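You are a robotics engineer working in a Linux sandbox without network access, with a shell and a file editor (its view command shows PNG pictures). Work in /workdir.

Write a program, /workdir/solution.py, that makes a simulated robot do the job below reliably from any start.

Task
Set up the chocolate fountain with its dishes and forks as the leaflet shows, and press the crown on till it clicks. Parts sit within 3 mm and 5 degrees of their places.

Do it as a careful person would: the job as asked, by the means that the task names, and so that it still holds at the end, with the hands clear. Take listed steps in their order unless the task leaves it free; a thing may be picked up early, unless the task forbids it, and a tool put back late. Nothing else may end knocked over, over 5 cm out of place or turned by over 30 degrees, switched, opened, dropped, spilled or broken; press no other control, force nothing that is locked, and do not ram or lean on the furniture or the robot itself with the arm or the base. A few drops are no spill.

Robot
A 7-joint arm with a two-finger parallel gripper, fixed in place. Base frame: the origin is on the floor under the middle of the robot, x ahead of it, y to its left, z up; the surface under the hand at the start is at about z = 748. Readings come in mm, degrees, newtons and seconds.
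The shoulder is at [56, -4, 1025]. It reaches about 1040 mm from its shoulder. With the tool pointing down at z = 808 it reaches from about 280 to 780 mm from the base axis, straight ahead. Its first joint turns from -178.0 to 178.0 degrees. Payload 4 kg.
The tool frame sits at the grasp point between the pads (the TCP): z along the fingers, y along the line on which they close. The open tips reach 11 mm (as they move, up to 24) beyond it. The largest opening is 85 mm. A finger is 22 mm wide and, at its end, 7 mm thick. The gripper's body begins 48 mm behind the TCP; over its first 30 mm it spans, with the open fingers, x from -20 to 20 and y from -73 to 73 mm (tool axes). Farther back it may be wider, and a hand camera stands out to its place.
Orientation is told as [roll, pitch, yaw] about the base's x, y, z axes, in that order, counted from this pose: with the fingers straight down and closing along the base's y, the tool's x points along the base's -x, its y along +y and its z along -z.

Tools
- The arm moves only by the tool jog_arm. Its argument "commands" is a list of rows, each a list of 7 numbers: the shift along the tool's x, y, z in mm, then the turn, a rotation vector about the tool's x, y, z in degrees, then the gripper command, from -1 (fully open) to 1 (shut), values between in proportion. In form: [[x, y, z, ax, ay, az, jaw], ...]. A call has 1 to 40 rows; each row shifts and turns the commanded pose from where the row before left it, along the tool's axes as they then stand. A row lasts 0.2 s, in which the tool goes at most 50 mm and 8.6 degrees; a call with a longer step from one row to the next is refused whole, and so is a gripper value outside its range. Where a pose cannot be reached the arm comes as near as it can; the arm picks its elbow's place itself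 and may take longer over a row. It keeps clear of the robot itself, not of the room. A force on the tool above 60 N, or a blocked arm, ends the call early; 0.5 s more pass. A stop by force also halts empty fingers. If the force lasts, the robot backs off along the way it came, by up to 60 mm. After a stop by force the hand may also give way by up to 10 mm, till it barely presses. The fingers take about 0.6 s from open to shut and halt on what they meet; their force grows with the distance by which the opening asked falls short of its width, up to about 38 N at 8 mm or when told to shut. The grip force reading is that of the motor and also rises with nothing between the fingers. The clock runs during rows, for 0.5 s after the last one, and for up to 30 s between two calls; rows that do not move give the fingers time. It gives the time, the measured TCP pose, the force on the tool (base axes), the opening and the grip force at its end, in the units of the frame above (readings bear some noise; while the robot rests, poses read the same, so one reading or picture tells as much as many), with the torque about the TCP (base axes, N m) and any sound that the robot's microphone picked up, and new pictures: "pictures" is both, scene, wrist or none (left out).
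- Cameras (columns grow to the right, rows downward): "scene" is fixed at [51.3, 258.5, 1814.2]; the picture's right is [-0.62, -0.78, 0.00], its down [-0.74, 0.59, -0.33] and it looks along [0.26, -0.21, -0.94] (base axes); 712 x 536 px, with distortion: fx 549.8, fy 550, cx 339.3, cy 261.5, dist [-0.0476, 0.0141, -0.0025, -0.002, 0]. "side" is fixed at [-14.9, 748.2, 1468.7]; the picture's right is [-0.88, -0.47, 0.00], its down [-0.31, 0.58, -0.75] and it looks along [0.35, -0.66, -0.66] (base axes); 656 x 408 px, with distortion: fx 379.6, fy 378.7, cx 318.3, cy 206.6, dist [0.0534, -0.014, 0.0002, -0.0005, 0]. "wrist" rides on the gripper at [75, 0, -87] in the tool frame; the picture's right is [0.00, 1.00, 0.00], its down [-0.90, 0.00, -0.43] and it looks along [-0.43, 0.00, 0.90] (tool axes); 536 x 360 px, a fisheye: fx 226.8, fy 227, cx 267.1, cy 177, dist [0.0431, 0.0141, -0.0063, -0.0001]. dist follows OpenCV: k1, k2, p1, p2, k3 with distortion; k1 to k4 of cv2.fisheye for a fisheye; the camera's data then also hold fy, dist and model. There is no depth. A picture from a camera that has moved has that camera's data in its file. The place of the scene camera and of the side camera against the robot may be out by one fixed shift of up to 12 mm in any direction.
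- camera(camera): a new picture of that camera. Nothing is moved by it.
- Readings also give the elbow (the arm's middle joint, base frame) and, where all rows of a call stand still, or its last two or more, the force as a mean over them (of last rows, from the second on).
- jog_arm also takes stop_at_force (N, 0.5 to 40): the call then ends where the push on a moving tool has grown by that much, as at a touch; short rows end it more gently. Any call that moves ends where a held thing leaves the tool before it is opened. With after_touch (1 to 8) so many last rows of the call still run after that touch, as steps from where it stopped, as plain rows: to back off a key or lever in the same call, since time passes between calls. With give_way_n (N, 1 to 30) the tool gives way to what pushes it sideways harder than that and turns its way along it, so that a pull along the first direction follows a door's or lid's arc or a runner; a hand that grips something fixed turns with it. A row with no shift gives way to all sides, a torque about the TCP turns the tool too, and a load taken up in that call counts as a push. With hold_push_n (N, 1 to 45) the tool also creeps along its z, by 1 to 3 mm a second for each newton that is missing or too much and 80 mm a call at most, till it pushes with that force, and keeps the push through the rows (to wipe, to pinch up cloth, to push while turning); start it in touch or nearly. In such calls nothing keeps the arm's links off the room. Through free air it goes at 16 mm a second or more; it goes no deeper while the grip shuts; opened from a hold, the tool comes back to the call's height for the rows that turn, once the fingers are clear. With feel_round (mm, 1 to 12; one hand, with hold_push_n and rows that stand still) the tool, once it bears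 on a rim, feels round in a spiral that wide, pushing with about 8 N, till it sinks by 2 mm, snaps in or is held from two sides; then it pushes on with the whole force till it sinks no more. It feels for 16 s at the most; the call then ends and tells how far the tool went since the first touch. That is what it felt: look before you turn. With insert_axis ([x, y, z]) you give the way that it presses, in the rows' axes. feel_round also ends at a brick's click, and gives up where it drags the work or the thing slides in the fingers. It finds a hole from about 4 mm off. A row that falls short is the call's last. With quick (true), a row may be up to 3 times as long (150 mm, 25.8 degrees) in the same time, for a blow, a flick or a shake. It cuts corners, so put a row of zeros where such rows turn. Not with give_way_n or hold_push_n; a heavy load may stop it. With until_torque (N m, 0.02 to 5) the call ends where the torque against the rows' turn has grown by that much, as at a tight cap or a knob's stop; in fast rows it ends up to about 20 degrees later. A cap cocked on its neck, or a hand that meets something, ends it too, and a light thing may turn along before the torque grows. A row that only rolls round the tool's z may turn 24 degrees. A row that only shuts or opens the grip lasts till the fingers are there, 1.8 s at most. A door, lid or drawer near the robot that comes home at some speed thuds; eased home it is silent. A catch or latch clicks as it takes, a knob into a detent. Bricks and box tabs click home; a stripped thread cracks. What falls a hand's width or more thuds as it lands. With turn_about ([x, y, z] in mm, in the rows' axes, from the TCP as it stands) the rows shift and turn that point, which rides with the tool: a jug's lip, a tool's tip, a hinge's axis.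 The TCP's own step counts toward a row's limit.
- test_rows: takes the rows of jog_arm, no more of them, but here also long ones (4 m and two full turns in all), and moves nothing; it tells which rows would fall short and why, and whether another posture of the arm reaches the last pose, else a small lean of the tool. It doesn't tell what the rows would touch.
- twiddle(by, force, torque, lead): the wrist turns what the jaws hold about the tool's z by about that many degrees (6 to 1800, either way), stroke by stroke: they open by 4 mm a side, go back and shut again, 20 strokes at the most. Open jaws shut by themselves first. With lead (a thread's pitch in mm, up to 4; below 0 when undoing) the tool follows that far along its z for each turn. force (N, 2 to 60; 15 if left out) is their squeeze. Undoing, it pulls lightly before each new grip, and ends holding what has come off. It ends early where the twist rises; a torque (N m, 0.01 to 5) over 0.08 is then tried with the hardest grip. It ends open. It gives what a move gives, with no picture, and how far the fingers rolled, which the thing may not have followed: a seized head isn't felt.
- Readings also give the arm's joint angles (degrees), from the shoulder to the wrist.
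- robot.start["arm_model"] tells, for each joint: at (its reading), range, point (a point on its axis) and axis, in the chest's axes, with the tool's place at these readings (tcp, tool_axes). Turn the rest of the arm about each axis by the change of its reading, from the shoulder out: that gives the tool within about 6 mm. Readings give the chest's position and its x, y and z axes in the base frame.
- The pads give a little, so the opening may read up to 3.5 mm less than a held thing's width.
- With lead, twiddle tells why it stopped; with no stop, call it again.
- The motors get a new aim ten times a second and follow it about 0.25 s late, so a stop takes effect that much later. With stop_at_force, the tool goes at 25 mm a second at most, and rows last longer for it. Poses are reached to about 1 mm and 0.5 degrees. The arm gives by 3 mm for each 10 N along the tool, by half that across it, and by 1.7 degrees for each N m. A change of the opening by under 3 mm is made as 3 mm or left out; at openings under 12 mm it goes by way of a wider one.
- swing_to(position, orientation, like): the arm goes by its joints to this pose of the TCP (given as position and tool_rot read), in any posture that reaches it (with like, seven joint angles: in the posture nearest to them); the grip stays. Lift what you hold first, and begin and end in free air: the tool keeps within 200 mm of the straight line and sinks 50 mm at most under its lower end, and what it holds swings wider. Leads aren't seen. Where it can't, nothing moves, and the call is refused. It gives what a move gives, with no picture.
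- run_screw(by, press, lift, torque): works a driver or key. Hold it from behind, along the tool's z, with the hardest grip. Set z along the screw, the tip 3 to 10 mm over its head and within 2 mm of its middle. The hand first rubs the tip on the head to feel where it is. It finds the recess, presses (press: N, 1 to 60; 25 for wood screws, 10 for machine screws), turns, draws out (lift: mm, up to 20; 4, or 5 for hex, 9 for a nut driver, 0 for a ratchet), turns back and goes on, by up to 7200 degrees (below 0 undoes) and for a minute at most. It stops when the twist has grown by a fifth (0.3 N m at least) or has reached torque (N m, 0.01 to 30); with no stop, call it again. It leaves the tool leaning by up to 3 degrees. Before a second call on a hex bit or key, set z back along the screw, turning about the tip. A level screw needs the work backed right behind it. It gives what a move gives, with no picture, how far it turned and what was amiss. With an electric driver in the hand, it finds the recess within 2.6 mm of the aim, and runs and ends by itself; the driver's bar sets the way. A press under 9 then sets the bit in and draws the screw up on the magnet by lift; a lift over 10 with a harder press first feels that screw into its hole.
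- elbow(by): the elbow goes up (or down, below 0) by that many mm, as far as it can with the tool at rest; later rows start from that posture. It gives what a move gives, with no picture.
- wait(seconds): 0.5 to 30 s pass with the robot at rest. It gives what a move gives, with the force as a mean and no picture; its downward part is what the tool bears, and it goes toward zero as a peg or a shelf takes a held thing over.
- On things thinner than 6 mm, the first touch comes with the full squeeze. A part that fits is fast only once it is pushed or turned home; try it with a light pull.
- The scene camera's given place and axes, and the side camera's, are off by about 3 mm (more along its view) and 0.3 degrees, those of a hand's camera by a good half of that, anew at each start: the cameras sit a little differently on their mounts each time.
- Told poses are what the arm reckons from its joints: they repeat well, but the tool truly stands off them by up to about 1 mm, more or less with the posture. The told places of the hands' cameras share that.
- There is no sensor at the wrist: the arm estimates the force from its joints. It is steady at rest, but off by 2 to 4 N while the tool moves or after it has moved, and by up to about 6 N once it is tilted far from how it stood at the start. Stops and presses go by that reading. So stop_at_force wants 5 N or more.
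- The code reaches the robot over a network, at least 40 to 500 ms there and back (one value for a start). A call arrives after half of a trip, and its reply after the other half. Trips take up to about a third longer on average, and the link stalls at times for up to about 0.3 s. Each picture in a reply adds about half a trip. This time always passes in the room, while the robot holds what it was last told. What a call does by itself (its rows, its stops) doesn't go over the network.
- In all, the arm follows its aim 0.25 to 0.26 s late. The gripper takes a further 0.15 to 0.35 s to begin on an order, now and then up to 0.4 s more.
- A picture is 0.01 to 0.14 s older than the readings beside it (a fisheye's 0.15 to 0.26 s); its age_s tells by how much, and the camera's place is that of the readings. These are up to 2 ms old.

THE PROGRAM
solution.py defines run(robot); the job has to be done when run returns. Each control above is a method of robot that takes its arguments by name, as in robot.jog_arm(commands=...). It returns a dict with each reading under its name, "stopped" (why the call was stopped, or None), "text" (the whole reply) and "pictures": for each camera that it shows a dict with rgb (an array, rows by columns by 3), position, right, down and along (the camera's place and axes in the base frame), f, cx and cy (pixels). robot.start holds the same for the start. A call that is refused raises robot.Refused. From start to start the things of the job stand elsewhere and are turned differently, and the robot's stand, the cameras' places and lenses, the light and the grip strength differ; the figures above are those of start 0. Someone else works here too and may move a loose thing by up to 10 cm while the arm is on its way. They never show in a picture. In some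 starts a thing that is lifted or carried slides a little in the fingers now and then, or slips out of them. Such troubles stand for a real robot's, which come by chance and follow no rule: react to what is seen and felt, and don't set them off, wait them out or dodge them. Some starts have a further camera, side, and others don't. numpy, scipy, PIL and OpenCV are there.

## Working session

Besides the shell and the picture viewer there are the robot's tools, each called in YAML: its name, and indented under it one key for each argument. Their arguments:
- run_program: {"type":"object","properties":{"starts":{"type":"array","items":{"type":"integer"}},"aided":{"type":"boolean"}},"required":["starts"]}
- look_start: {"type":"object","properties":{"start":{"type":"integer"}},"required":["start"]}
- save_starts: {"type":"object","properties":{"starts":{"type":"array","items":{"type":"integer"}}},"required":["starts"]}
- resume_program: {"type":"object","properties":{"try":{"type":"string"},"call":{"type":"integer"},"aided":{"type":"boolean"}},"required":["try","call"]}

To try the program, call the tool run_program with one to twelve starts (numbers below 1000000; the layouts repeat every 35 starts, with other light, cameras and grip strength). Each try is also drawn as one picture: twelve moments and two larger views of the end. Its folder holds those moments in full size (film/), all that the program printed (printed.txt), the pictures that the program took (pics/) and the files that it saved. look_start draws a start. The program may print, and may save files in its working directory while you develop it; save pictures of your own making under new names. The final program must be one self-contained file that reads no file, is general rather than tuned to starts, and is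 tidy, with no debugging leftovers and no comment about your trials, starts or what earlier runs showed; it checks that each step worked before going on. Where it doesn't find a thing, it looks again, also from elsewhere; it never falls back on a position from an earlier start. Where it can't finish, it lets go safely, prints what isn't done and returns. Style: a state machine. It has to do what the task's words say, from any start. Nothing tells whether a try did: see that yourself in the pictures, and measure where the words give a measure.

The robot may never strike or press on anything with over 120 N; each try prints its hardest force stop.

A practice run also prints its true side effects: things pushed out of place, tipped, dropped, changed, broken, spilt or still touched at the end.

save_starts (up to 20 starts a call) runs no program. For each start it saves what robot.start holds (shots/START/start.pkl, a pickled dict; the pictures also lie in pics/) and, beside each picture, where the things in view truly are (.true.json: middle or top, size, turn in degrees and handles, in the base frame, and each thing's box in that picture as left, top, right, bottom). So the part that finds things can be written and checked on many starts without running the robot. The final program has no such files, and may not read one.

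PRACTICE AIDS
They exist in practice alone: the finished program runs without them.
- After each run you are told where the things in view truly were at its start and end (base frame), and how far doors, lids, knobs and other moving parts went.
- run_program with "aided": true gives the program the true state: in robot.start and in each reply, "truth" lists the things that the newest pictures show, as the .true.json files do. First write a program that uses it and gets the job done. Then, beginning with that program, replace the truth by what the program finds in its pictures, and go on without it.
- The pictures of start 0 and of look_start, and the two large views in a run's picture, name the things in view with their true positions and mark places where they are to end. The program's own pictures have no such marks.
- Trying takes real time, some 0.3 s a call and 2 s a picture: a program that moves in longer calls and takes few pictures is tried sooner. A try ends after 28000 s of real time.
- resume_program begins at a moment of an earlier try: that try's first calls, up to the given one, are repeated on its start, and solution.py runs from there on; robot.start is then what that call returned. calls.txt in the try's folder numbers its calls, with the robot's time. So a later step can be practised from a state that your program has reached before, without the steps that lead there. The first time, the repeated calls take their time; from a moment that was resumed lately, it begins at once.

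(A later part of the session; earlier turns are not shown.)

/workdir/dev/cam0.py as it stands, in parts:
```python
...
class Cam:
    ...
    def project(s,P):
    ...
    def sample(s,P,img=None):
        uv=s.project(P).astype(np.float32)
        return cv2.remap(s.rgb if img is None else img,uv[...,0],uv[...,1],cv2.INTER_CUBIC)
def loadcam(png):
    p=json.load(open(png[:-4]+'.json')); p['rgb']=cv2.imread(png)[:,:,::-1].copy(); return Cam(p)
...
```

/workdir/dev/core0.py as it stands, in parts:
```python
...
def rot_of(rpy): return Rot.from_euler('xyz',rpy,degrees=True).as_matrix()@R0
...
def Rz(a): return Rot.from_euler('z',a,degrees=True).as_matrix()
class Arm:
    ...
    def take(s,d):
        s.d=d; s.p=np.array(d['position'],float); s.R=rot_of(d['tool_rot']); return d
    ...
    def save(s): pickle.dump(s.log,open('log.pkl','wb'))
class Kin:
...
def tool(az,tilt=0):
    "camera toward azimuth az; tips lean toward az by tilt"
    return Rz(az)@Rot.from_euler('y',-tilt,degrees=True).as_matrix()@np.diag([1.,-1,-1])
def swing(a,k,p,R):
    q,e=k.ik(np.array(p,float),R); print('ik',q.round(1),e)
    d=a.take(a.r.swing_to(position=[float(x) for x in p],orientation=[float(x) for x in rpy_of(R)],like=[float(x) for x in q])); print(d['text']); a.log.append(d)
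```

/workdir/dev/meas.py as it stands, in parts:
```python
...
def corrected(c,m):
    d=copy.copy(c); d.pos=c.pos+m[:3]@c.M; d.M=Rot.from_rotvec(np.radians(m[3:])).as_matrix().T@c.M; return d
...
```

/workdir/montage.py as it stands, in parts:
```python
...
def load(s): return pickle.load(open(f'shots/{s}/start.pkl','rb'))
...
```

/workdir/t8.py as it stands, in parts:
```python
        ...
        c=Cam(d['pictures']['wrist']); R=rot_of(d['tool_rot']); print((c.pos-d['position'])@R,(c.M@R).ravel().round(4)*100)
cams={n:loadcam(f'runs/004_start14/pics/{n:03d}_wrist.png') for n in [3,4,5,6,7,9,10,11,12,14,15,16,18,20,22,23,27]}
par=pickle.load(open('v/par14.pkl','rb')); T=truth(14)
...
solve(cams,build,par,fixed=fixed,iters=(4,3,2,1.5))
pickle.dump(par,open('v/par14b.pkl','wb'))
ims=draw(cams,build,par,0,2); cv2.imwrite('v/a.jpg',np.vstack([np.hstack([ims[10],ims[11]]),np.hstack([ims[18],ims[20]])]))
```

```bash
cd /workdir; cut -c1-260 runs/005_start14/printed.txt | tail -n +13
```

```text
[0 0 0 0 0 0] 1 moved [-0.07 -0.35  0.  ] [ 0.  -0.  -0.1] [341.8, 395.8, 1078.2] [0.5, -0.1, 0.3] 6.8
[0 0 0 0 0 0] 1 moved [0. 0. 0.] [0. 0. 0.] [341.8, 395.8, 1078.2] [0.5, -0.2, 0.2] 7.5
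[0 0 0 0 0 0] 1 moved [0. 0. 0.] [0. 0. 0.] [341.8, 395.8, 1078.2] [0.4, -0.2, 0.2] 8.3
[0 0 0 0 0 0] 1 moved [0. 0. 0.] [0. 0. 0.] [341.8, 395.8, 1078.2] [0.4, -0.1, 0.2] 9.1
[0.3 0.  0.  0.  0.  0. ] 1 moved [0. 0. 0.] [0. 0. 0.] [341.8, 395.8, 1078.2] [0.4, -0.2, 0.2] 9.8
[0.3 0.  0.  0.  0.  0. ] 1 moved [0. 0. 0.] [0. 0. 0.] [341.8, 395.8, 1078.2] [0.4, -0.2, 0.2] 10.6
[0.3 0.  0.  0.  0.  0. ] 1 moved [ 0.85 -0.56  0.1 ] [0. 0. 0.] [342.0, 396.8, 1078.1] [0.1, -0.2, 0.1] 11.3
[0.3 0.  0.  0.  0.  0. ] 1 moved [-0.07  0.07 -0.  ] [0. 0. 0.] [342.0, 396.7, 1078.1] [0.0, -0.1, 0.2] 12.1
[0.3 0.  0.  0.  0.  0. ] 1 moved [ 0.63  0.92 -0.1 ] [-0.   0.   0.1] [343.1, 396.5, 1078.2] [-0.1, -0.5, 0.2] 12.8
[0.3 0.  0.  0.  0.  0. ] 1 moved [ 0.   -0.14  0.1 ] [ 0.  -0.  -0.1] [343.0, 396.6, 1078.1] [-0.2, -0.4, 0.3] 13.6
[-1  0  0  0  0  0] 1 moved [-0.85 -0.99  0.  ] [0. 0. 0.] [341.7, 396.7, 1078.1] [-0.2, -0.3, 0.2] 14.3
[-1  0  0  0  0  0] 1 moved [-0.5   0.78 -0.2 ] [0. 0. 0.] [341.9, 395.8, 1078.3] [-0.1, -0.1, 0.1] 15.1
[-1  0  0  0  0  0] 1 moved [-1.56 -0.29  0.  ] [0. 0. 0.] [340.6, 394.9, 1078.3] [0.3, -0.3, 0.4] 15.9
[0 1 0 0 0 0] 1 moved [0.63 1.2  0.1 ] [-0.   0.   0.1] [341.9, 394.5, 1078.2] [0.0, -0.3, 0.5] 16.6
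[0 1 0 0 0 0] 1 moved [-0.49  1.63  0.1 ] [0. 0. 0.] [342.7, 393.0, 1078.1] [-0.5, 0.0, 0.1] 17.4
[0 1 0 0 0 0] 1 moved [-0.07 -0.21  0.  ] [ 0.  -0.  -0.1] [342.5, 393.1, 1078.1] [-0.4, 0.0, 0.1] 18.1
[0.  0.  0.  0.  0.5 0. ] 1 moved [0.35 0.78 0.3 ] [ 0.   0.6 -0. ] [343.3, 392.8, 1077.8] [0.0, 0.2, 0.6] 18.9
[0.  0.  0.  0.  0.5 0. ] 1 moved [ 0.07  0.07 -0.2 ] [ 0.   0.1 -0. ] [343.4, 392.8, 1078.0] [0.0, 0.1, 0.7] 19.6
[0.  0.  0.  0.  0.5 0. ] 1 moved [-0.14 -0.14 -0.1 ] [-0.1  0.7 -0. ] [343.2, 392.8, 1078.1] [0.4, 0.0, 0.8] 20.4
[ 0.   0.   0.   0.  -0.5  0. ] 1 moved [-0.    0.14  0.1 ] [0. 0. 0.] [343.3, 392.7, 1078.0] [0.5, -0.1, 0.6] 21.1
[ 0.   0.   0.   0.  -0.5  0. ] 1 moved [0.14 0.   0.1 ] [ 0.1 -0.8  0. ] [343.4, 392.8, 1077.9] [0.0, 0.6, 0.5] 21.9
[ 0.   0.   0.   0.  -0.5  0. ] 1 moved [ 0.43  0.   -0.4 ] [-0.  -0.6  0. ] [343.7, 393.1, 1078.3] [0.6, 0.8, 0.5] 22.7
[60  0  0  0  0  0] 2 moved [5.89e+01 3.00e-02 3.00e-01] [ 0.1 -0.2  0.1] [385.3, 434.8, 1078.0] [0.4, 0.5, 0.2] 23.6
[0 0 0 0 0 0] 1 moved [ 0.07  0.07 -0.  ] [ 0.   0.2 -0. ] [385.4, 434.8, 1078.0] [0.2, 0.4, 0.2] 24.4
[0 0 0 0 0 0] 1 moved [-0.07 -0.07 -0.1 ] [ 0.  -0.  -0.1] [385.3, 434.8, 1078.1] [0.1, 0.4, 0.4] 25.1
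[-60   0   0   0   0   0] 2 moved [-60.39  -0.24   0.9 ] [-0.1  0.1 -0. ] [342.5, 392.2, 1077.2] [1.5, -0.1, -0.2] 26.1
[0 0 0 0 0 0] 1 moved [ 0.57  0.14 -0.4 ] [ 0.1 -0.1  0. ] [343.0, 392.5, 1077.6] [1.7, -0.1, -0.4] 26.9
[0 0 0 0 0 0] 1 moved [ 0.07 -0.07  0.1 ] [0. 0. 0.] [343.0, 392.6, 1077.5] [1.5, -0.1, -0.5] 27.6
[60  0  0  0  0  0] 2 moved [59.96  0.25 -0.  ] [-0.1 -0.2  0.1] [385.5, 434.9, 1077.5] [-0.3, -1.2, 0.1] 28.6
[0 0 0 0 0 0] 1 moved [-0.35 -0.07 -0.1 ] [ 0.1  0.2 -0.1] [385.2, 434.7, 1077.6] [-0.2, -1.2, -0.1] 29.3
[0 0 0 0 0 0] 1 moved [-0.07 -0.07 -0.1 ] [0. 0. 0.] [385.1, 434.7, 1077.7] [-0.3, -1.1, 0.0] 30.1
[-60   0   0   0   0   0] 2 moved [-59.89  -0.18  -0.2 ] [-0.1  0.2  0.1] [342.7, 392.4, 1077.9] [-0.1, -1.3, 0.8] 31.0
[0 0 0 0 0 0] 1 moved [ 0.21 -0.35  0.1 ] [ 0.1 -0.2 -0.1] [342.6, 392.8, 1077.8] [0.2, -0.9, 1.2] 31.8
[0 0 0 0 0 0] 1 moved [0.  0.  0.1] [0. 0. 0.] [342.6, 392.8, 1077.7] [0.2, -0.9, 1.1] 32.5
[60  0  0  0  0  0] 9 moved [60.32  0.74 -0.7 ] [0. 0. 0.] [385.7, 435.0, 1078.4] [-0.1, 0.6, 0.9] 34.9
[0 0 0 0 0 0] 1 moved [-0.07 -0.07 -0.1 ] [0. 0. 0.] [385.6, 435.0, 1078.5] [-0.1, 0.5, 0.9] 35.6
[-60   0   0   0   0   0] 9 moved [-59.82  -0.53   0.4 ] [0. 0. 0.] [343.0, 393.0, 1078.1] [1.6, 0.5, 0.3] 38.0
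[0 0 0 0 0 0] 1 moved [0.  0.  0.1] [0. 0. 0.] [343.0, 393.0, 1078.0] [1.7, 0.5, 0.1] 38.7
[60  0  0  0  0  0] 9 moved [59.82  0.1   0.1 ] [0. 0. 0.] [385.3, 435.3, 1077.9] [0.0, 0.1, 0.7] 41.1
[0 0 0 0 0 0] 1 moved [-0.07  0.07 -0.2 ] [0. 0. 0.] [385.3, 435.2, 1078.1] [0.0, 0.1, 0.7] 41.8
[-60   0   0   0   0   0] 9 moved [-6.003e+01 -3.000e-02  4.000e-01] [0. 0. 0.] [342.9, 392.7, 1077.7] [0.3, 1.4, 0.0] 44.2
[0 0 0 0 0 0] 1 moved [0.  0.  0.1] [0. 0. 0.] [342.9, 392.7, 1077.6] [0.3, 1.4, 0.2] 44.9
[ 0  0 30  0  0  0] 6 moved [ 0.   -0.04 29.6 ] [-0.1 -0.1  0. ] [342.8, 392.8, 1048.0] [-0.5, 0.6, 0.5] 46.7
[0 0 0 0 0 0] 1 moved [0. 0. 0.] [ 0.1  0.1 -0. ] [342.8, 392.8, 1048.0] [-0.6, 0.5, 0.4] 47.5
[  0   0 -30   0   0   0] 6 moved [ -0.57  -0.11 -30.1 ] [0. 0. 0.] [342.4, 392.4, 1078.1] [-0.6, 1.3, 0.0] 49.2
[0 0 0 0 0 0] 1 moved [-0.07  0.07  0.4 ] [0. 0. 0.] [342.4, 392.3, 1077.7] [-0.4, 1.3, 0.1] 50.0
[ 0  0 30  0  0  0] 6 moved [ 0.85  0.39 29.9 ] [-0.1 -0.1  0. ] [343.2, 392.7, 1047.8] [-1.8, 1.3, 0.9] 51.7
[0 0 0 0 0 0] 1 moved [-0.  -0.  -0.5] [ 0.1  0.1 -0. ] [343.2, 392.7, 1048.3] [-1.7, 1.3, 0.8] 52.5
[  0   0 -30   0   0   0] 6 moved [ -0.21   0.11 -29.7 ] [0. 0. 0.] [343.2, 392.4, 1078.0] [-0.9, 0.2, 0.4] 54.2
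[0 0 0 0 0 0] 1 moved [0.  0.  0.3] [0. 0. 0.] [343.2, 392.4, 1077.7] [-1.1, 0.2, 0.3] 55.0
[ 0  0 20  0  0  0] 10 moved [ 0.    0.07 19.5 ] [-0.1 -0.  -0. ] [343.2, 392.4, 1058.2] [-0.5, 0.1, 1.6] 57.5
[  0   0 -20   0   0   0] 10 moved [ -0.07  -0.39 -19.9 ] [0.1 0.  0. ] [342.9, 392.6, 1078.1] [1.2, 0.5, 0.5] 60.1
[ 0  0 20  0  0  0] 10 moved [-0.07  0.   20.3 ] [0. 0. 0.] [342.8, 392.6, 1057.8] [-0.1, 0.7, 1.9] 62.6
[  0   0 -20   0   0   0] 10 moved [ -0.14  -0.07 -20.8 ] [0. 0. 0.] [342.7, 392.5, 1078.6] [1.7, 0.0, 0.8] 65.2
grip 70 70.4 0.2 [1.9, -0.1, 0.9] 66.8
grip 60 60.5 0.0 [2.2, -0.1, 0.7] 68.3
grip 50 50.4 0.1 [2.1, -0.1, 0.8] 69.9
grip 40 40.3 0.1 [2.2, -0.1, 0.7] 71.5
grip 30 30.4 0.1 [2.1, 0.1, 0.7] 73.0
grip 20 20.3 0.1 [2.1, 0.1, 0.6] 74.6
grip 10 10.4 0.0 [2.0, -0.1, 0.7] 75.9
grip 0 0.0 27.6 [2.1, 0.0, 0.6] 77.5
grip 30 30.1 0.1 [2.0, -0.1, 0.6] 79.1
grip 85 85.1 0.0 [2.1, 0.1, 0.6] 80.9
{'stopped': None, 'text': 'would fall short: row 2 (row 2: joint 4 at its end (1 is at the shoulder); short by 695.0 mm and 0.0 degrees; no clear posture reaches the last pose from here)', 'would fall short': 'row 2 (row 2: joint 4 at its end (1 is at the shou
move [320.5 332.1 978. ] -> [320.9, 331.2, 978.4] [0.0, -0.1, 134.8] F [-0.3, 1.1, -0.2] stop None t 84.1 J [63.2, 19.2, 15.7, 96.6, -5.7, 65.0, -91.0]
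{'stopped': None, 'text': 'taken', 'taken': '', 'pictures': ['side']}
```

```bash
cd /workdir; cat > t9.py <<'E'
import sys; sys.path.insert(0,'dev')
from meas import *
par=pickle.load(open('v/par14b.pkl','rb')); m=np.array([par['m%d'%i] for i in range(6)])
def side(n,x,y,w,h,s=5,front=0):
    c=corrected(loadcam(f'runs/004_start14/pics/{n:03d}_wrist.png'),m); o=np.array([x,y,760.]); d=(o-c.pos)*[1,1,0]; d/=np.linalg.norm(d); e=np.array([d[1],-d[0],0])
    v,u=np.meshgrid(np.arange(h,-25,-1/s),np.arange(-w,w,1/s),indexing='ij')
    im=c.sample(o-d*front+u[...,None]*e+v[...,None]*[0,0,1])[:,:,::-1].copy()
    for z in range(-20,h,10):
        cv2.line(im,(0,int((h-z)*s)),(im.shape[1],int((h-z)*s)),(0,255,0),1); cv2.putText(im,str(z),(0,int((h-z)*s)),0,.45,(0,0,255),1)
    for x in range(-w//10*10+10,w,10): cv2.line(im,(int((x+w)*s),0),(int((x+w)*s),im.shape[0]),(0,255,0),1)
    return im
P=lambda k:(par[k+'x'],par[k+'y'])
a=np.hstack([side(22,*P('tw'),35,150),side(3,*P('tw'),35,150),side(23,645.3,275.8,25,150),side(4,508.5,277.5,25,150),side(4,*P('tw'),35,150),side(11,*(np.array([369.57,423.93,0])+Rz(45)@[-12,108,0])[:2],25,150)])
b=np.hstack([side(14,*P('lt'),65,70),side(4,*P('st'),45,70),side(5,*P('md'),35,70),side(4,*P('sd'),35,70)])
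cv2.imwrite('v/a.jpg',np.vstack([a,b]))
E
python3 t9.py
```

```text
(no output)
```

View /workdir/v/a.jpg

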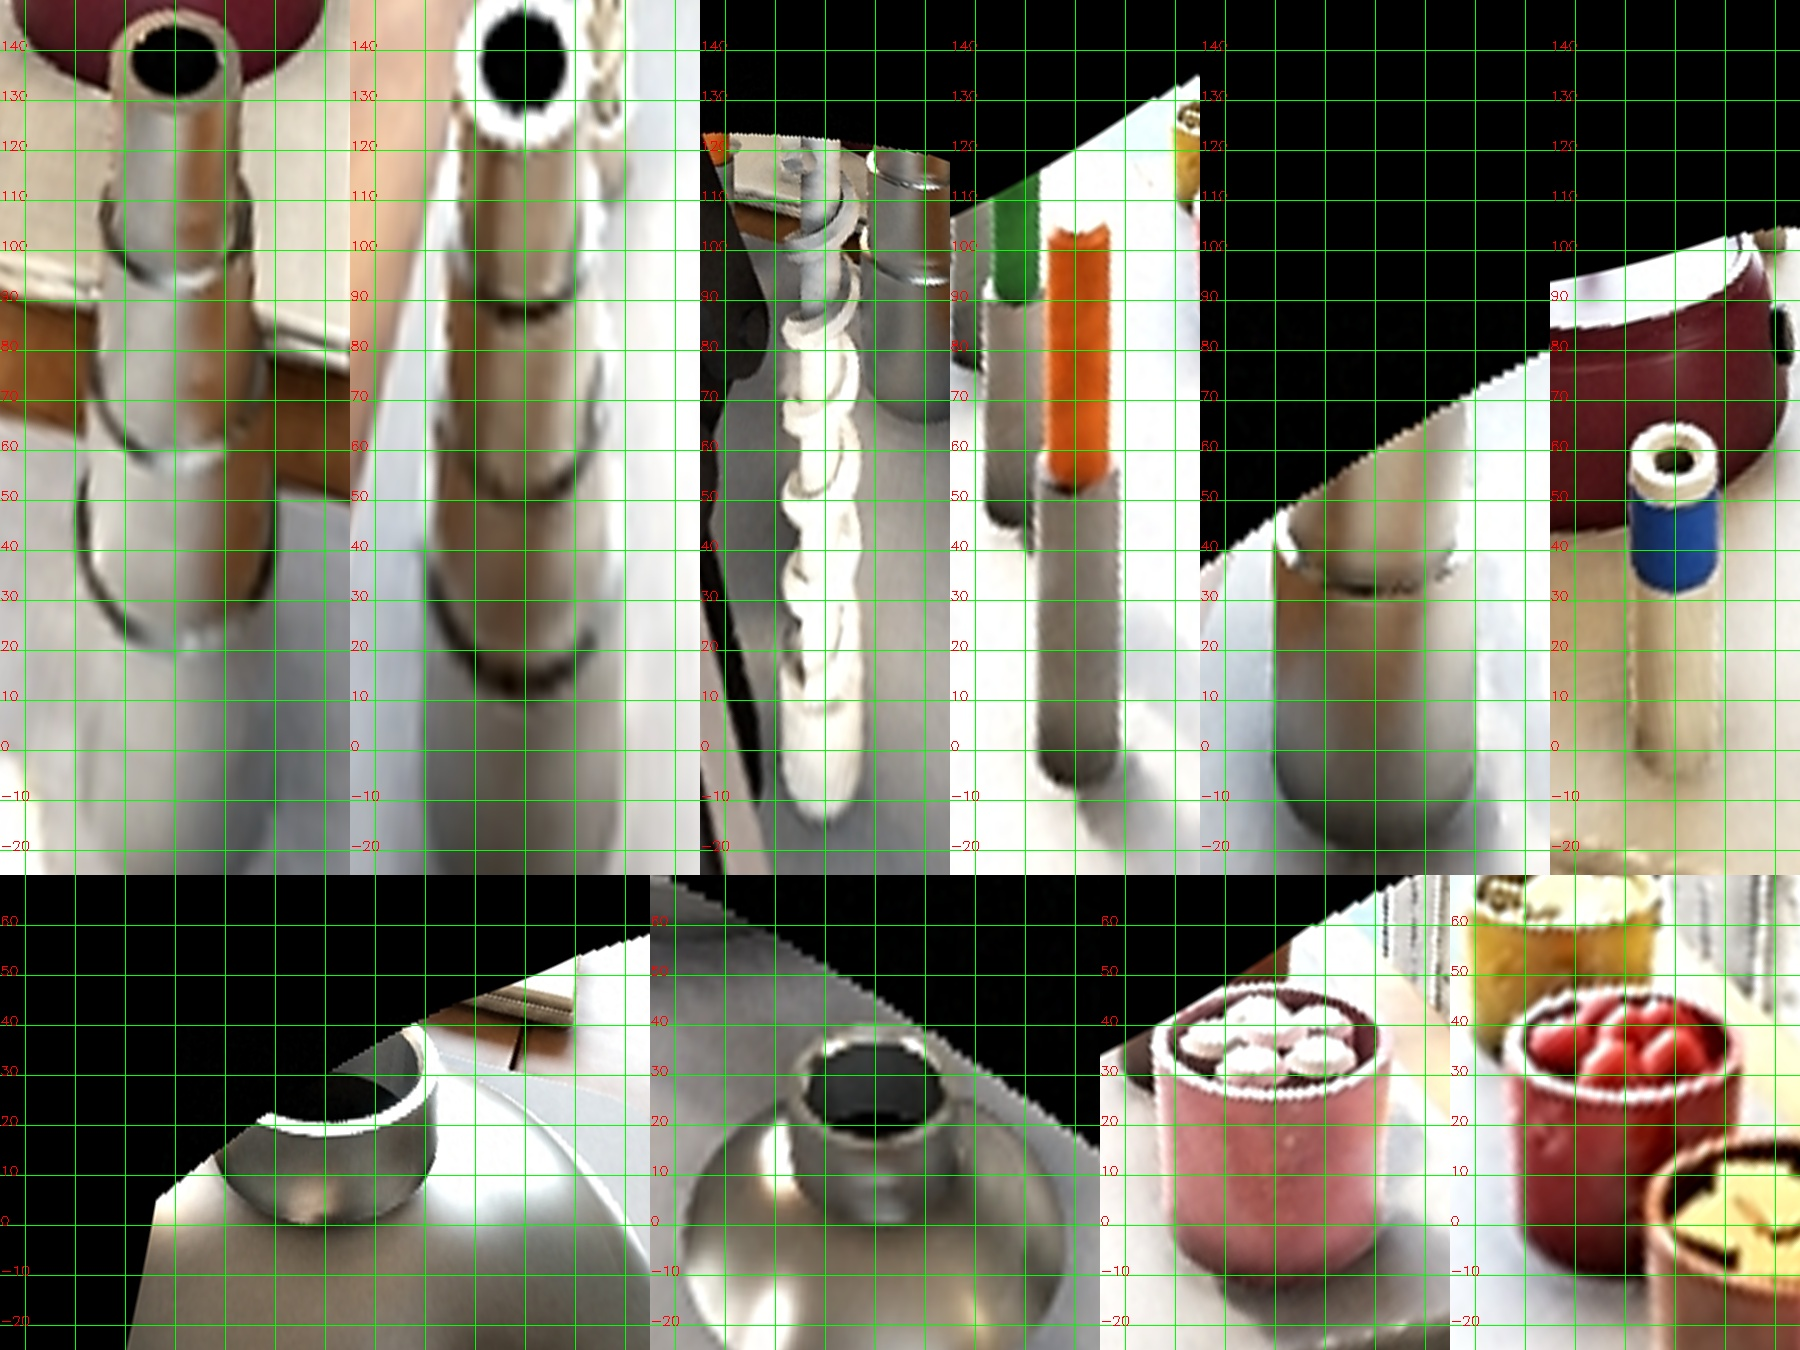

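```bash
cd /workdir; ls runs/005_start14/pics; cat > t10.py <<'E'
import sys; sys.path.insert(0,'dev')
from cam0 import *
from core0 import *
ims=[]
for s in range(35):
    d=pickle.load(open(f'shots/{s}/start.pkl','rb')); R=rot_of(d['tool_rot']); p=np.array(d['position'])
    for cn in ('side',):
        c=Cam(d['pictures'][cn]); v=p-c.pos; dist=np.linalg.norm(v); v/=dist
        q=abs(v@R[:,1]); uv=c.project(p-R[:,2]*200)
        if q>.7 and 0<uv[1]<400:
            z,x=np.meshgrid(np.arange(-300,40,.6),np.arange(-80,160,.6),indexing='ij')
            im=c.sample(p+x[...,None]*R[:,0]+z[...,None]*R[:,2])[:,:,::-1].copy()
            for zz in range(-300,40,50): cv2.line(im,(0,int((zz+300)/.6)),(400,int((zz+300)/.6)),(0,255,0),1)
            for xx in range(-50,160,50): cv2.line(im,(int((xx+80)/.6),0),(int((xx+80)/.6),600),(0,255,0),1)
            ims.append((q,im))
ims=[i for q,i in sorted(ims,key=lambda t:-t[0])][:5]
cv2.imwrite('v/a.jpg',np.hstack(ims))
E
python3 t10.py
```

```text
000_scene.json
000_scene.png
000_side.json
000_side.png
000_wrist.json
000_wrist.png
070_wrist.json
070_wrist.png
072_wrist.json
072_wrist.png
075_wrist.json
075_wrist.png
077_wrist.json
077_wrist.png
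081_scene.json
081_scene.png
081_wrist.json
081_wrist.png
082_side.json
082_side.png
```

View /workdir/v/a.jpg

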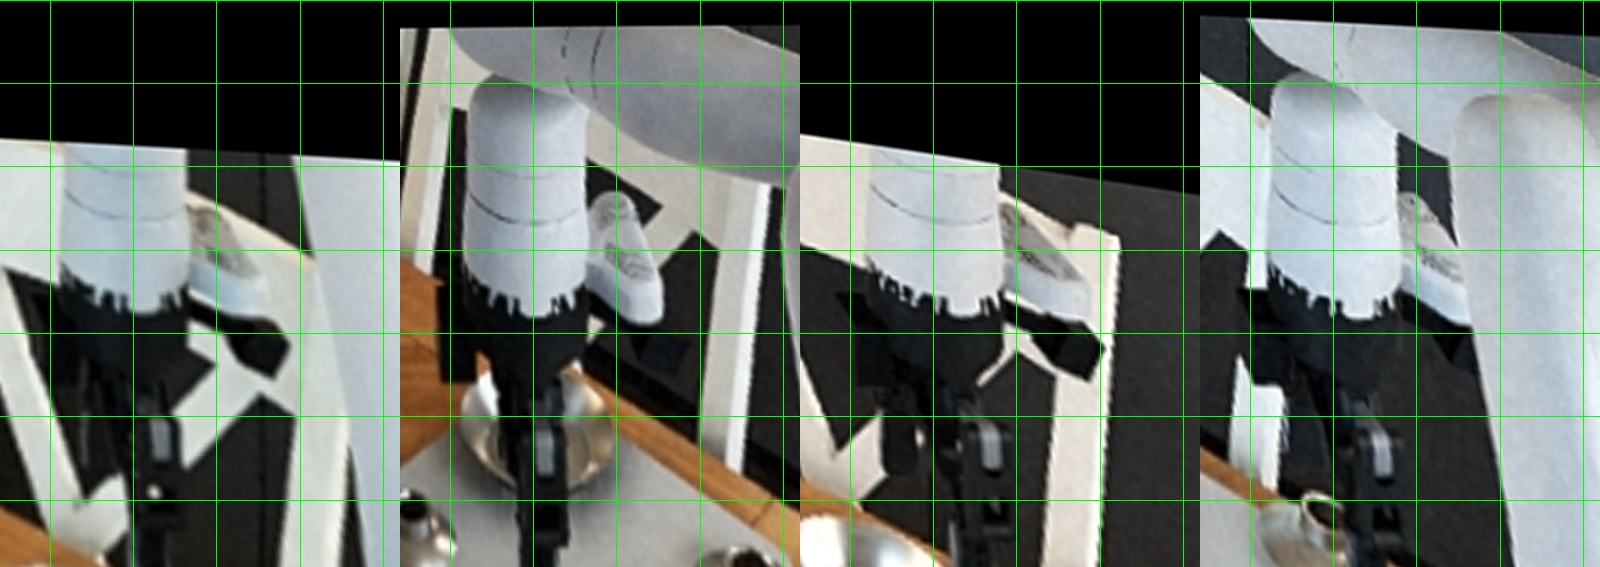

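```bash
cd /workdir; cat > dev/aid1.py <<'E'
def tip(w): return 11+np.sqrt(57.15**2-(w/2-5)**2)-43.1
class Arm2(Arm):
    def __init__(s,r):
        super().__init__(r); s.ap=s.p.copy(); s.aR=s.R.copy()
    def go(s,path,pics='none',step=40,tag='',rest=1,**k):
        rows=[]
        for p,R in path:
            dp=np.array(p,float)-s.ap; rv=Rot.from_matrix(s.aR.T@R).as_rotvec()
            n=max(1,int(np.ceil(max(np.linalg.norm(dp)/step,np.degrees(np.linalg.norm(rv))/8))))
            for i in range(n):
                Ri=s.aR@Rot.from_rotvec(rv*i/n).as_matrix(); rows.append([float(x) for x in (*(Ri.T@dp/n),*np.degrees(rv/n),s.jaw)])
            s.ap=np.array(p,float); s.aR=R
        if not k: rows+=[[0,0,0,0,0,0,s.jaw]]*rest
        for i in range(0,len(rows),40):
            d=s.take(s.r.jog_arm(commands=rows[i:i+40],pictures=pics if i+40>=len(rows) else 'none',**k))
            if d['stopped']: break
        s.log.append(d)
        extra={k:v for k,v in d.items() if k not in('stopped','text','time','position','tool_rot','force','ft_torque','opening','gripper_force','joint angles','elbow','chest position','chest axes','pictures','truth',"joints allow a turn about the tool's z of")}
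        print(len(s.log),tag,'err',(s.p-s.ap).round(1),Rot.from_matrix(s.R@s.aR.T).as_rotvec(degrees=True).round(1),'F',d['force'],'w',d['opening'],d['gripper_force'],'stop',d['stopped'],'t',d['time'],'J',np.round(d['joint angles']),extra)
        if d['stopped'] or np.linalg.norm(s.p-s.ap)>3: s.ap=s.p.copy(); s.aR=s.R.copy()
        return d
    def fine(s,p,R,pics='none',tag='fine'):
        for i in range(2):
            s.ap=.5*(s.ap+s.p); s.aR=Rot.from_matrix([s.aR,s.R]).mean().as_matrix()
            s.go([(p,R)],pics if i==1 else 'none',tag=tag)
    def grip(s,w,pics='none'):
        s.jaw=1-2*w/85; return s.go([(s.ap,s.aR)],pics,tag=f'grip {w}',rest=3)
def azim(p): return np.degrees(np.arctan2(p[1],p[0]-60))
def arc(a,p1,az1,t1):
    p0=a.ap; y=a.aR[:,1]; az0=np.degrees(np.arctan2(y[1],y[0]))+90; t0=np.degrees(np.arcsin(a.aR[2,0]))
    az0=azim(p0)+(az0-azim(p0)+180)%360-180
    r0,r1=np.hypot(p0[0]-60,p0[1]),np.hypot(p1[0]-60,p1[1]); n=int(max(np.linalg.norm(p1-p0)/30,abs(az1-az0)/7,abs(t1-t0)/7))+2; out=[]
    for i in range(1,n+1):
        u=i/n; b=np.radians(azim(p0)*(1-u)+azim(p1)*u); r=r0*(1-u)+r1*u
        out.append((np.array([60+r*np.cos(b),r*np.sin(b),p0[2]*(1-u)+p1[2]*u]),tool(az0*(1-u)+az1*u,t0*(1-u)+t1*u)))
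    return out
Z=np.array([0,0,1.])
def run(robot):
    a=Arm2(robot); k=Kin(robot.start)
    T={t['name']:t for t in robot.start['truth']}
    b=T['chocolate fountain base']; Y=b['yaw']+90; O=np.array([*b['centre'][:2],748.])
    W=lambda x,y,z: O+Rz(Y)@[x,y,z]
    swing(a,k,W(-40,0,330),tool(Y,0)); a.ap=a.p.copy(); a.aR=a.R.copy()
    # name, grip height, width, tilt, x0, seat, entry z, az at pick (None radial), az at place
    jobs=[('fountain basin',9,49,30,-4,(40,0,55),80,None,None),
     ('spiral auger',103,16,25,-5,(40,0,58),80,None,None),
     ('fountain tower',112,26,25,-5,(40,0,58),195,None,None),
     ('large fountain tier',24,44,35,-5,(40,0,85),198,None,None),
     ('middle fountain tier',21,39,30,-5,(40,0,118),198,None,None),
     ('small fountain tier',18,34,30,-5,(40,0,151),198,None,None),
     ('fountain crown',6,42,20,-3,(40,0,185),198,None,None)]
    for i,n in enumerate(['strawberry','marshmallow','banana','fudge']): jobs.append((n+' dish',20,48,0,0,(-86,96-64*i,10),20,Y-90,Y-90))
    for n,x,y in [('green',62,108),('blue',-12,108),('orange',62,-108),('purple',-12,-108)]: jobs.append((n+' dipping fork',77,13,15,-3,(x,y,16),73,Y,Y+(-60 if y>0 else 60)))
    for n,hg,w,tilt,x0,seat,entry,az0,az1 in jobs[:NJ]:
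        print('=====',n)
        foot=np.array([*T[n]['centre'][:2],T[n]['foot_top_z'][0]]); H=T[n]['size'][2]
        az=azim(foot) if az0 is None else az0; R=tool(az,tilt); G=np.array([x0,0,tip(w)])
        p=foot+Z*hg-R@G
        a.jaw=1-2*(w+16)/85
        top=np.array([*p[:2],1000.])
        a.go([(np.array([*a.ap[:2],max(a.ap[2],1000)]),a.aR)]); a.go(arc(a,top,az,tilt)+[(p+Z*45,R)],tag='over')
        a.fine(p+Z*45,R,'wrist')
        a.go([(p,R)],step=5,tag='down',stop_at_force=8)
        a.grip(0,'wrist')
        off=a.R.T@(foot-a.p)
        a.go([(a.ap+Z*70,R)],'wrist',step=15,tag='lift')
        s=W(*seat); az=azim(s) if az1 is None else az1; R=tool(az,tilt); off[1]=0; q=s-R@off
        zc=max(748+(225 if 'dish' not in n else 160)-(R@off)[2],q[2]+entry-seat[2]+10)
        a.go([(np.array([*a.ap[:2],zc]),a.aR)],step=25); a.go(arc(a,np.array([*q[:2],zc]),az,tilt)+[(q+Z*(entry-seat[2]+10),R)],step=30,tag='carry')
        a.fine(q+Z*(entry-seat[2]+3),R,'wrist')
        a.go([(q-Z*8,R)],'wrist',step=5,tag='insert',stop_at_force=8)
        print('foot at',(Rz(Y).T@(a.p+a.R@off-O)).round(1))
        a.grip(w+14)
        a.go([(a.ap+Z*(60 if 'tier' not in n else 100),R)],'wrist',step=15,tag='up')
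        for t in a.d['truth']:
            if t['name']==n: print('TRUE',(Rz(Y).T@(np.array(t['centre'])-O)).round(1),t['tilt'],np.array(t['foot_top_z'])-748,t['yaw'])
    a.go([(np.array([*a.ap[:2],1050]),a.aR)],'both')
    a.save()
E
(cat dev/core0.py; echo NJ=7; cat dev/aid1.py) > solution.py
```

```text
(no output)
```

run_program:
  starts: [14]
  aided: true

```text
start 14: the program ran to its end; ended at 203 s after 100 calls; force stops 0; side effects: none; picture: runs/006_start14/film.png
truly, at the start (base frame, mm): chocolate fountain base middle [370.0, 424.0, 786.0], turned -45.0 degrees; fountain basin middle [136.0, 737.0, 775.0], turned -41.0 degrees; spiral auger middle [646.0, 276.0, 825.0], turned -45.0 degrees; fountain tower middle [582.0, 339.0, 828.0], turned -45.0 degrees; large fountain tier middle [138.0, 540.0, 776.0], turned -41.0 degrees; middle fountain tier middle [20.0, 629.0, 775.0], turned -41.0 degrees; small fountain tier middle [260.0, 654.0, 773.0], turned -41.0 degrees; strawberry dish middle [533.0, 114.0, 780.0], turned -45.0 degrees; marshmallow dish middle [439.0, 207.0, 780.0], turned -45.0 degrees; banana dish middle [576.0, 44.0, 780.0], turned -151.0 degrees; fudge dish middle [486.0, 160.0, 780.0], turned -45.0 degrees; blue dipping fork middle [650.0, 139.0, 814.0], turned -45.0 degrees; green dipping fork middle [556.0, 232.0, 814.0], turned -45.0 degrees; orange dipping fork middle [509.0, 278.0, 814.0], turned -45.0 degrees; purple dipping fork middle [603.0, 185.0, 814.0], turned -45.0 degrees; fountain crown middle [710.0, 213.0, 772.0], turned -45.0 degrees
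truly, at the end (base frame, mm): chocolate fountain base middle [370.0, 424.0, 786.0], turned -45.0 degrees; fountain basin middle [398.0, 453.0, 819.0], turned -71.0 degrees; spiral auger middle [398.0, 453.0, 873.0], turned -17.0 degrees; fountain tower middle [398.0, 452.0, 876.0], turned -26.0 degrees; large fountain tier middle [399.0, 452.0, 854.0], turned -67.0 degrees; middle fountain tier middle [398.0, 452.0, 886.0], turned -81.0 degrees; small fountain tier middle [399.0, 453.0, 917.0], turned -58.0 degrees; strawberry dish middle [533.0, 114.0, 780.0], turned -45.0 degrees; marshmallow dish middle [439.0, 207.0, 780.0], turned -45.0 degrees; banana dish middle [576.0, 44.0, 780.0], turned -151.0 degrees; fudge dish middle [486.0, 160.0, 780.0], turned -45.0 degrees; blue dipping fork middle [650.0, 139.0, 814.0], turned -45.0 degrees; green dipping fork middle [556.0, 232.0, 814.0], turned -45.0 degrees; orange dipping fork middle [509.0, 278.0, 814.0], turned -45.0 degrees; purple dipping fork middle [603.0, 185.0, 814.0], turned -45.0 degrees; fountain crown middle [398.0, 452.0, 949.0], turned -15.0 degrees
 [ 41.  -0. 169.] 0 [156. 183.] -58.0
===== fountain crown
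86  err [ 0.5 -0.1  0.3] [ 0.2  0.1 -0. ] F [-0.7, -0.4, 0.6] w 58.3 0.1 stop None t 176.7 J [ 41.  16. -15.  96.   8.  38.  -6.] {'mean force': [-0.72, -0.45, 0.68]}
87 over err [-0.5 -0.7 -1.5] [-0.3  0.2  0.2] F [0.7, 0.4, 0.3] w 58.3 0.0 stop None t 181.4 J [17. 49. -2. 76.  3. 36. -2.] {}
88 fine err [-0.6  0.1 -0.5] [ 0.   0.2 -0.1] F [0.4, 0.9, 0.7] w 58.3 0.1 stop None t 182.4 J [17. 49. -3. 76.  3. 36. -2.] {}
89 fine err [ 0.2  0.3 -0. ] [ 0.   0.2 -0.1] F [0.1, 0.7, -0.5] w 58.3 0.1 stop None t 183.3 J [17. 49. -3. 76.  3. 36. -2.] {}
90 down err [ 0.2 -0.4 -0.1] [ 0.   0.2 -0.1] F [-0.6, 0.4, 1.6] w 58.3 0.0 stop None t 185.7 J [17. 52. -2. 78.  3. 30. -2.] {}
91 grip 0 err [ 0.1 -0.4  0.2] [ 0.   0.2 -0.1] F [-0.5, 0.3, 1.9] w 38.9 36.6 stop None t 187.7 J [17. 52. -2. 78.  3. 30. -2.] {'mean force': [-0.54, 0.42, 1.87]}
92 lift err [-0.3 -0.1 -0. ] [ 0.   0.2 -0.1] F [-0.1, -0.8, 0.6] w 38.9 36.9 stop None t 189.4 J [16. 47. -3. 75.  3. 39. -2.] {}
93  err [ 0.6 -0.4  0.1] [ 0.   0.2 -0.1] F [-0.2, 0.9, 0.7] w 38.9 36.7 stop None t 191.4 J [16. 39. -3. 61.  2. 60. -1.] {}
94 carry err [ 0.2 -0.5  0.5] [0.  0.2 0.1] F [0.5, 0.0, 1.0] w 38.9 36.8 stop None t 195.4 J [ 43.  25. -14.  91.   9.  45.  -7.] {}
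95 fine err [0.7 0.2 0. ] [0.  0.2 0.1] F [-0.7, 0.3, 1.8] w 38.9 36.8 stop None t 196.3 J [ 43.  25. -14.  92.   9.  44.  -7.] {}
96 fine err [0.8 0.1 0.2] [-0.  -0.3 -0. ] F [-0.6, 0.0, 2.3] w 38.9 36.7 stop None t 197.3 J [ 44.  25. -14.  92.  10.  44.  -8.] {}
97 insert err [ 1.   0.5 12.1] [ 0.2 -0.4  0. ] F [0.0, -0.3, 2.7] w 38.9 36.3 stop stopped in row 5: the force on the tool changed by as much as was asked; the commanded pose now lies on the row's line, as far along as the tool got t 199.0 J [ 44.  26. -13.  93.  10.  41.  -8.] {'stopped in row 5': "the force on the tool changed by as much as was asked; the commanded pose now lies on the row's line, as far along as the tool got"}
foot at [ 41.3  -0.5 189.2]
98 grip 56 err [-0.9 -0.9  0.3] [0. 0. 0.] F [0.5, -0.1, 2.3] w 56.9 0.0 stop None t 200.8 J [ 44.  26. -13.  94.  10.  41.  -8.] {'mean force': [0.49, -0.15, 2.4]}
99 up err [-0.4 -0.6  0.5] [-0.2  0.   0.1] F [-0.5, 0.3, 0.6] w 56.9 0.1 stop None t 202.3 J [ 43.  23. -14.  86.   8.  52.  -6.] {}
TRUE [ 39.6  -0.  201. ] 0 [189. 213.] -15.0
100  err [-0.4 -0.1 -0.1] [-0.2  0.2 -0. ] F [0.8, 0.9, 0.6] w 56.9 0.0 stop None t 203.3 J [ 43.  22. -15.  83.   8.  56.  -6.] {}
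```

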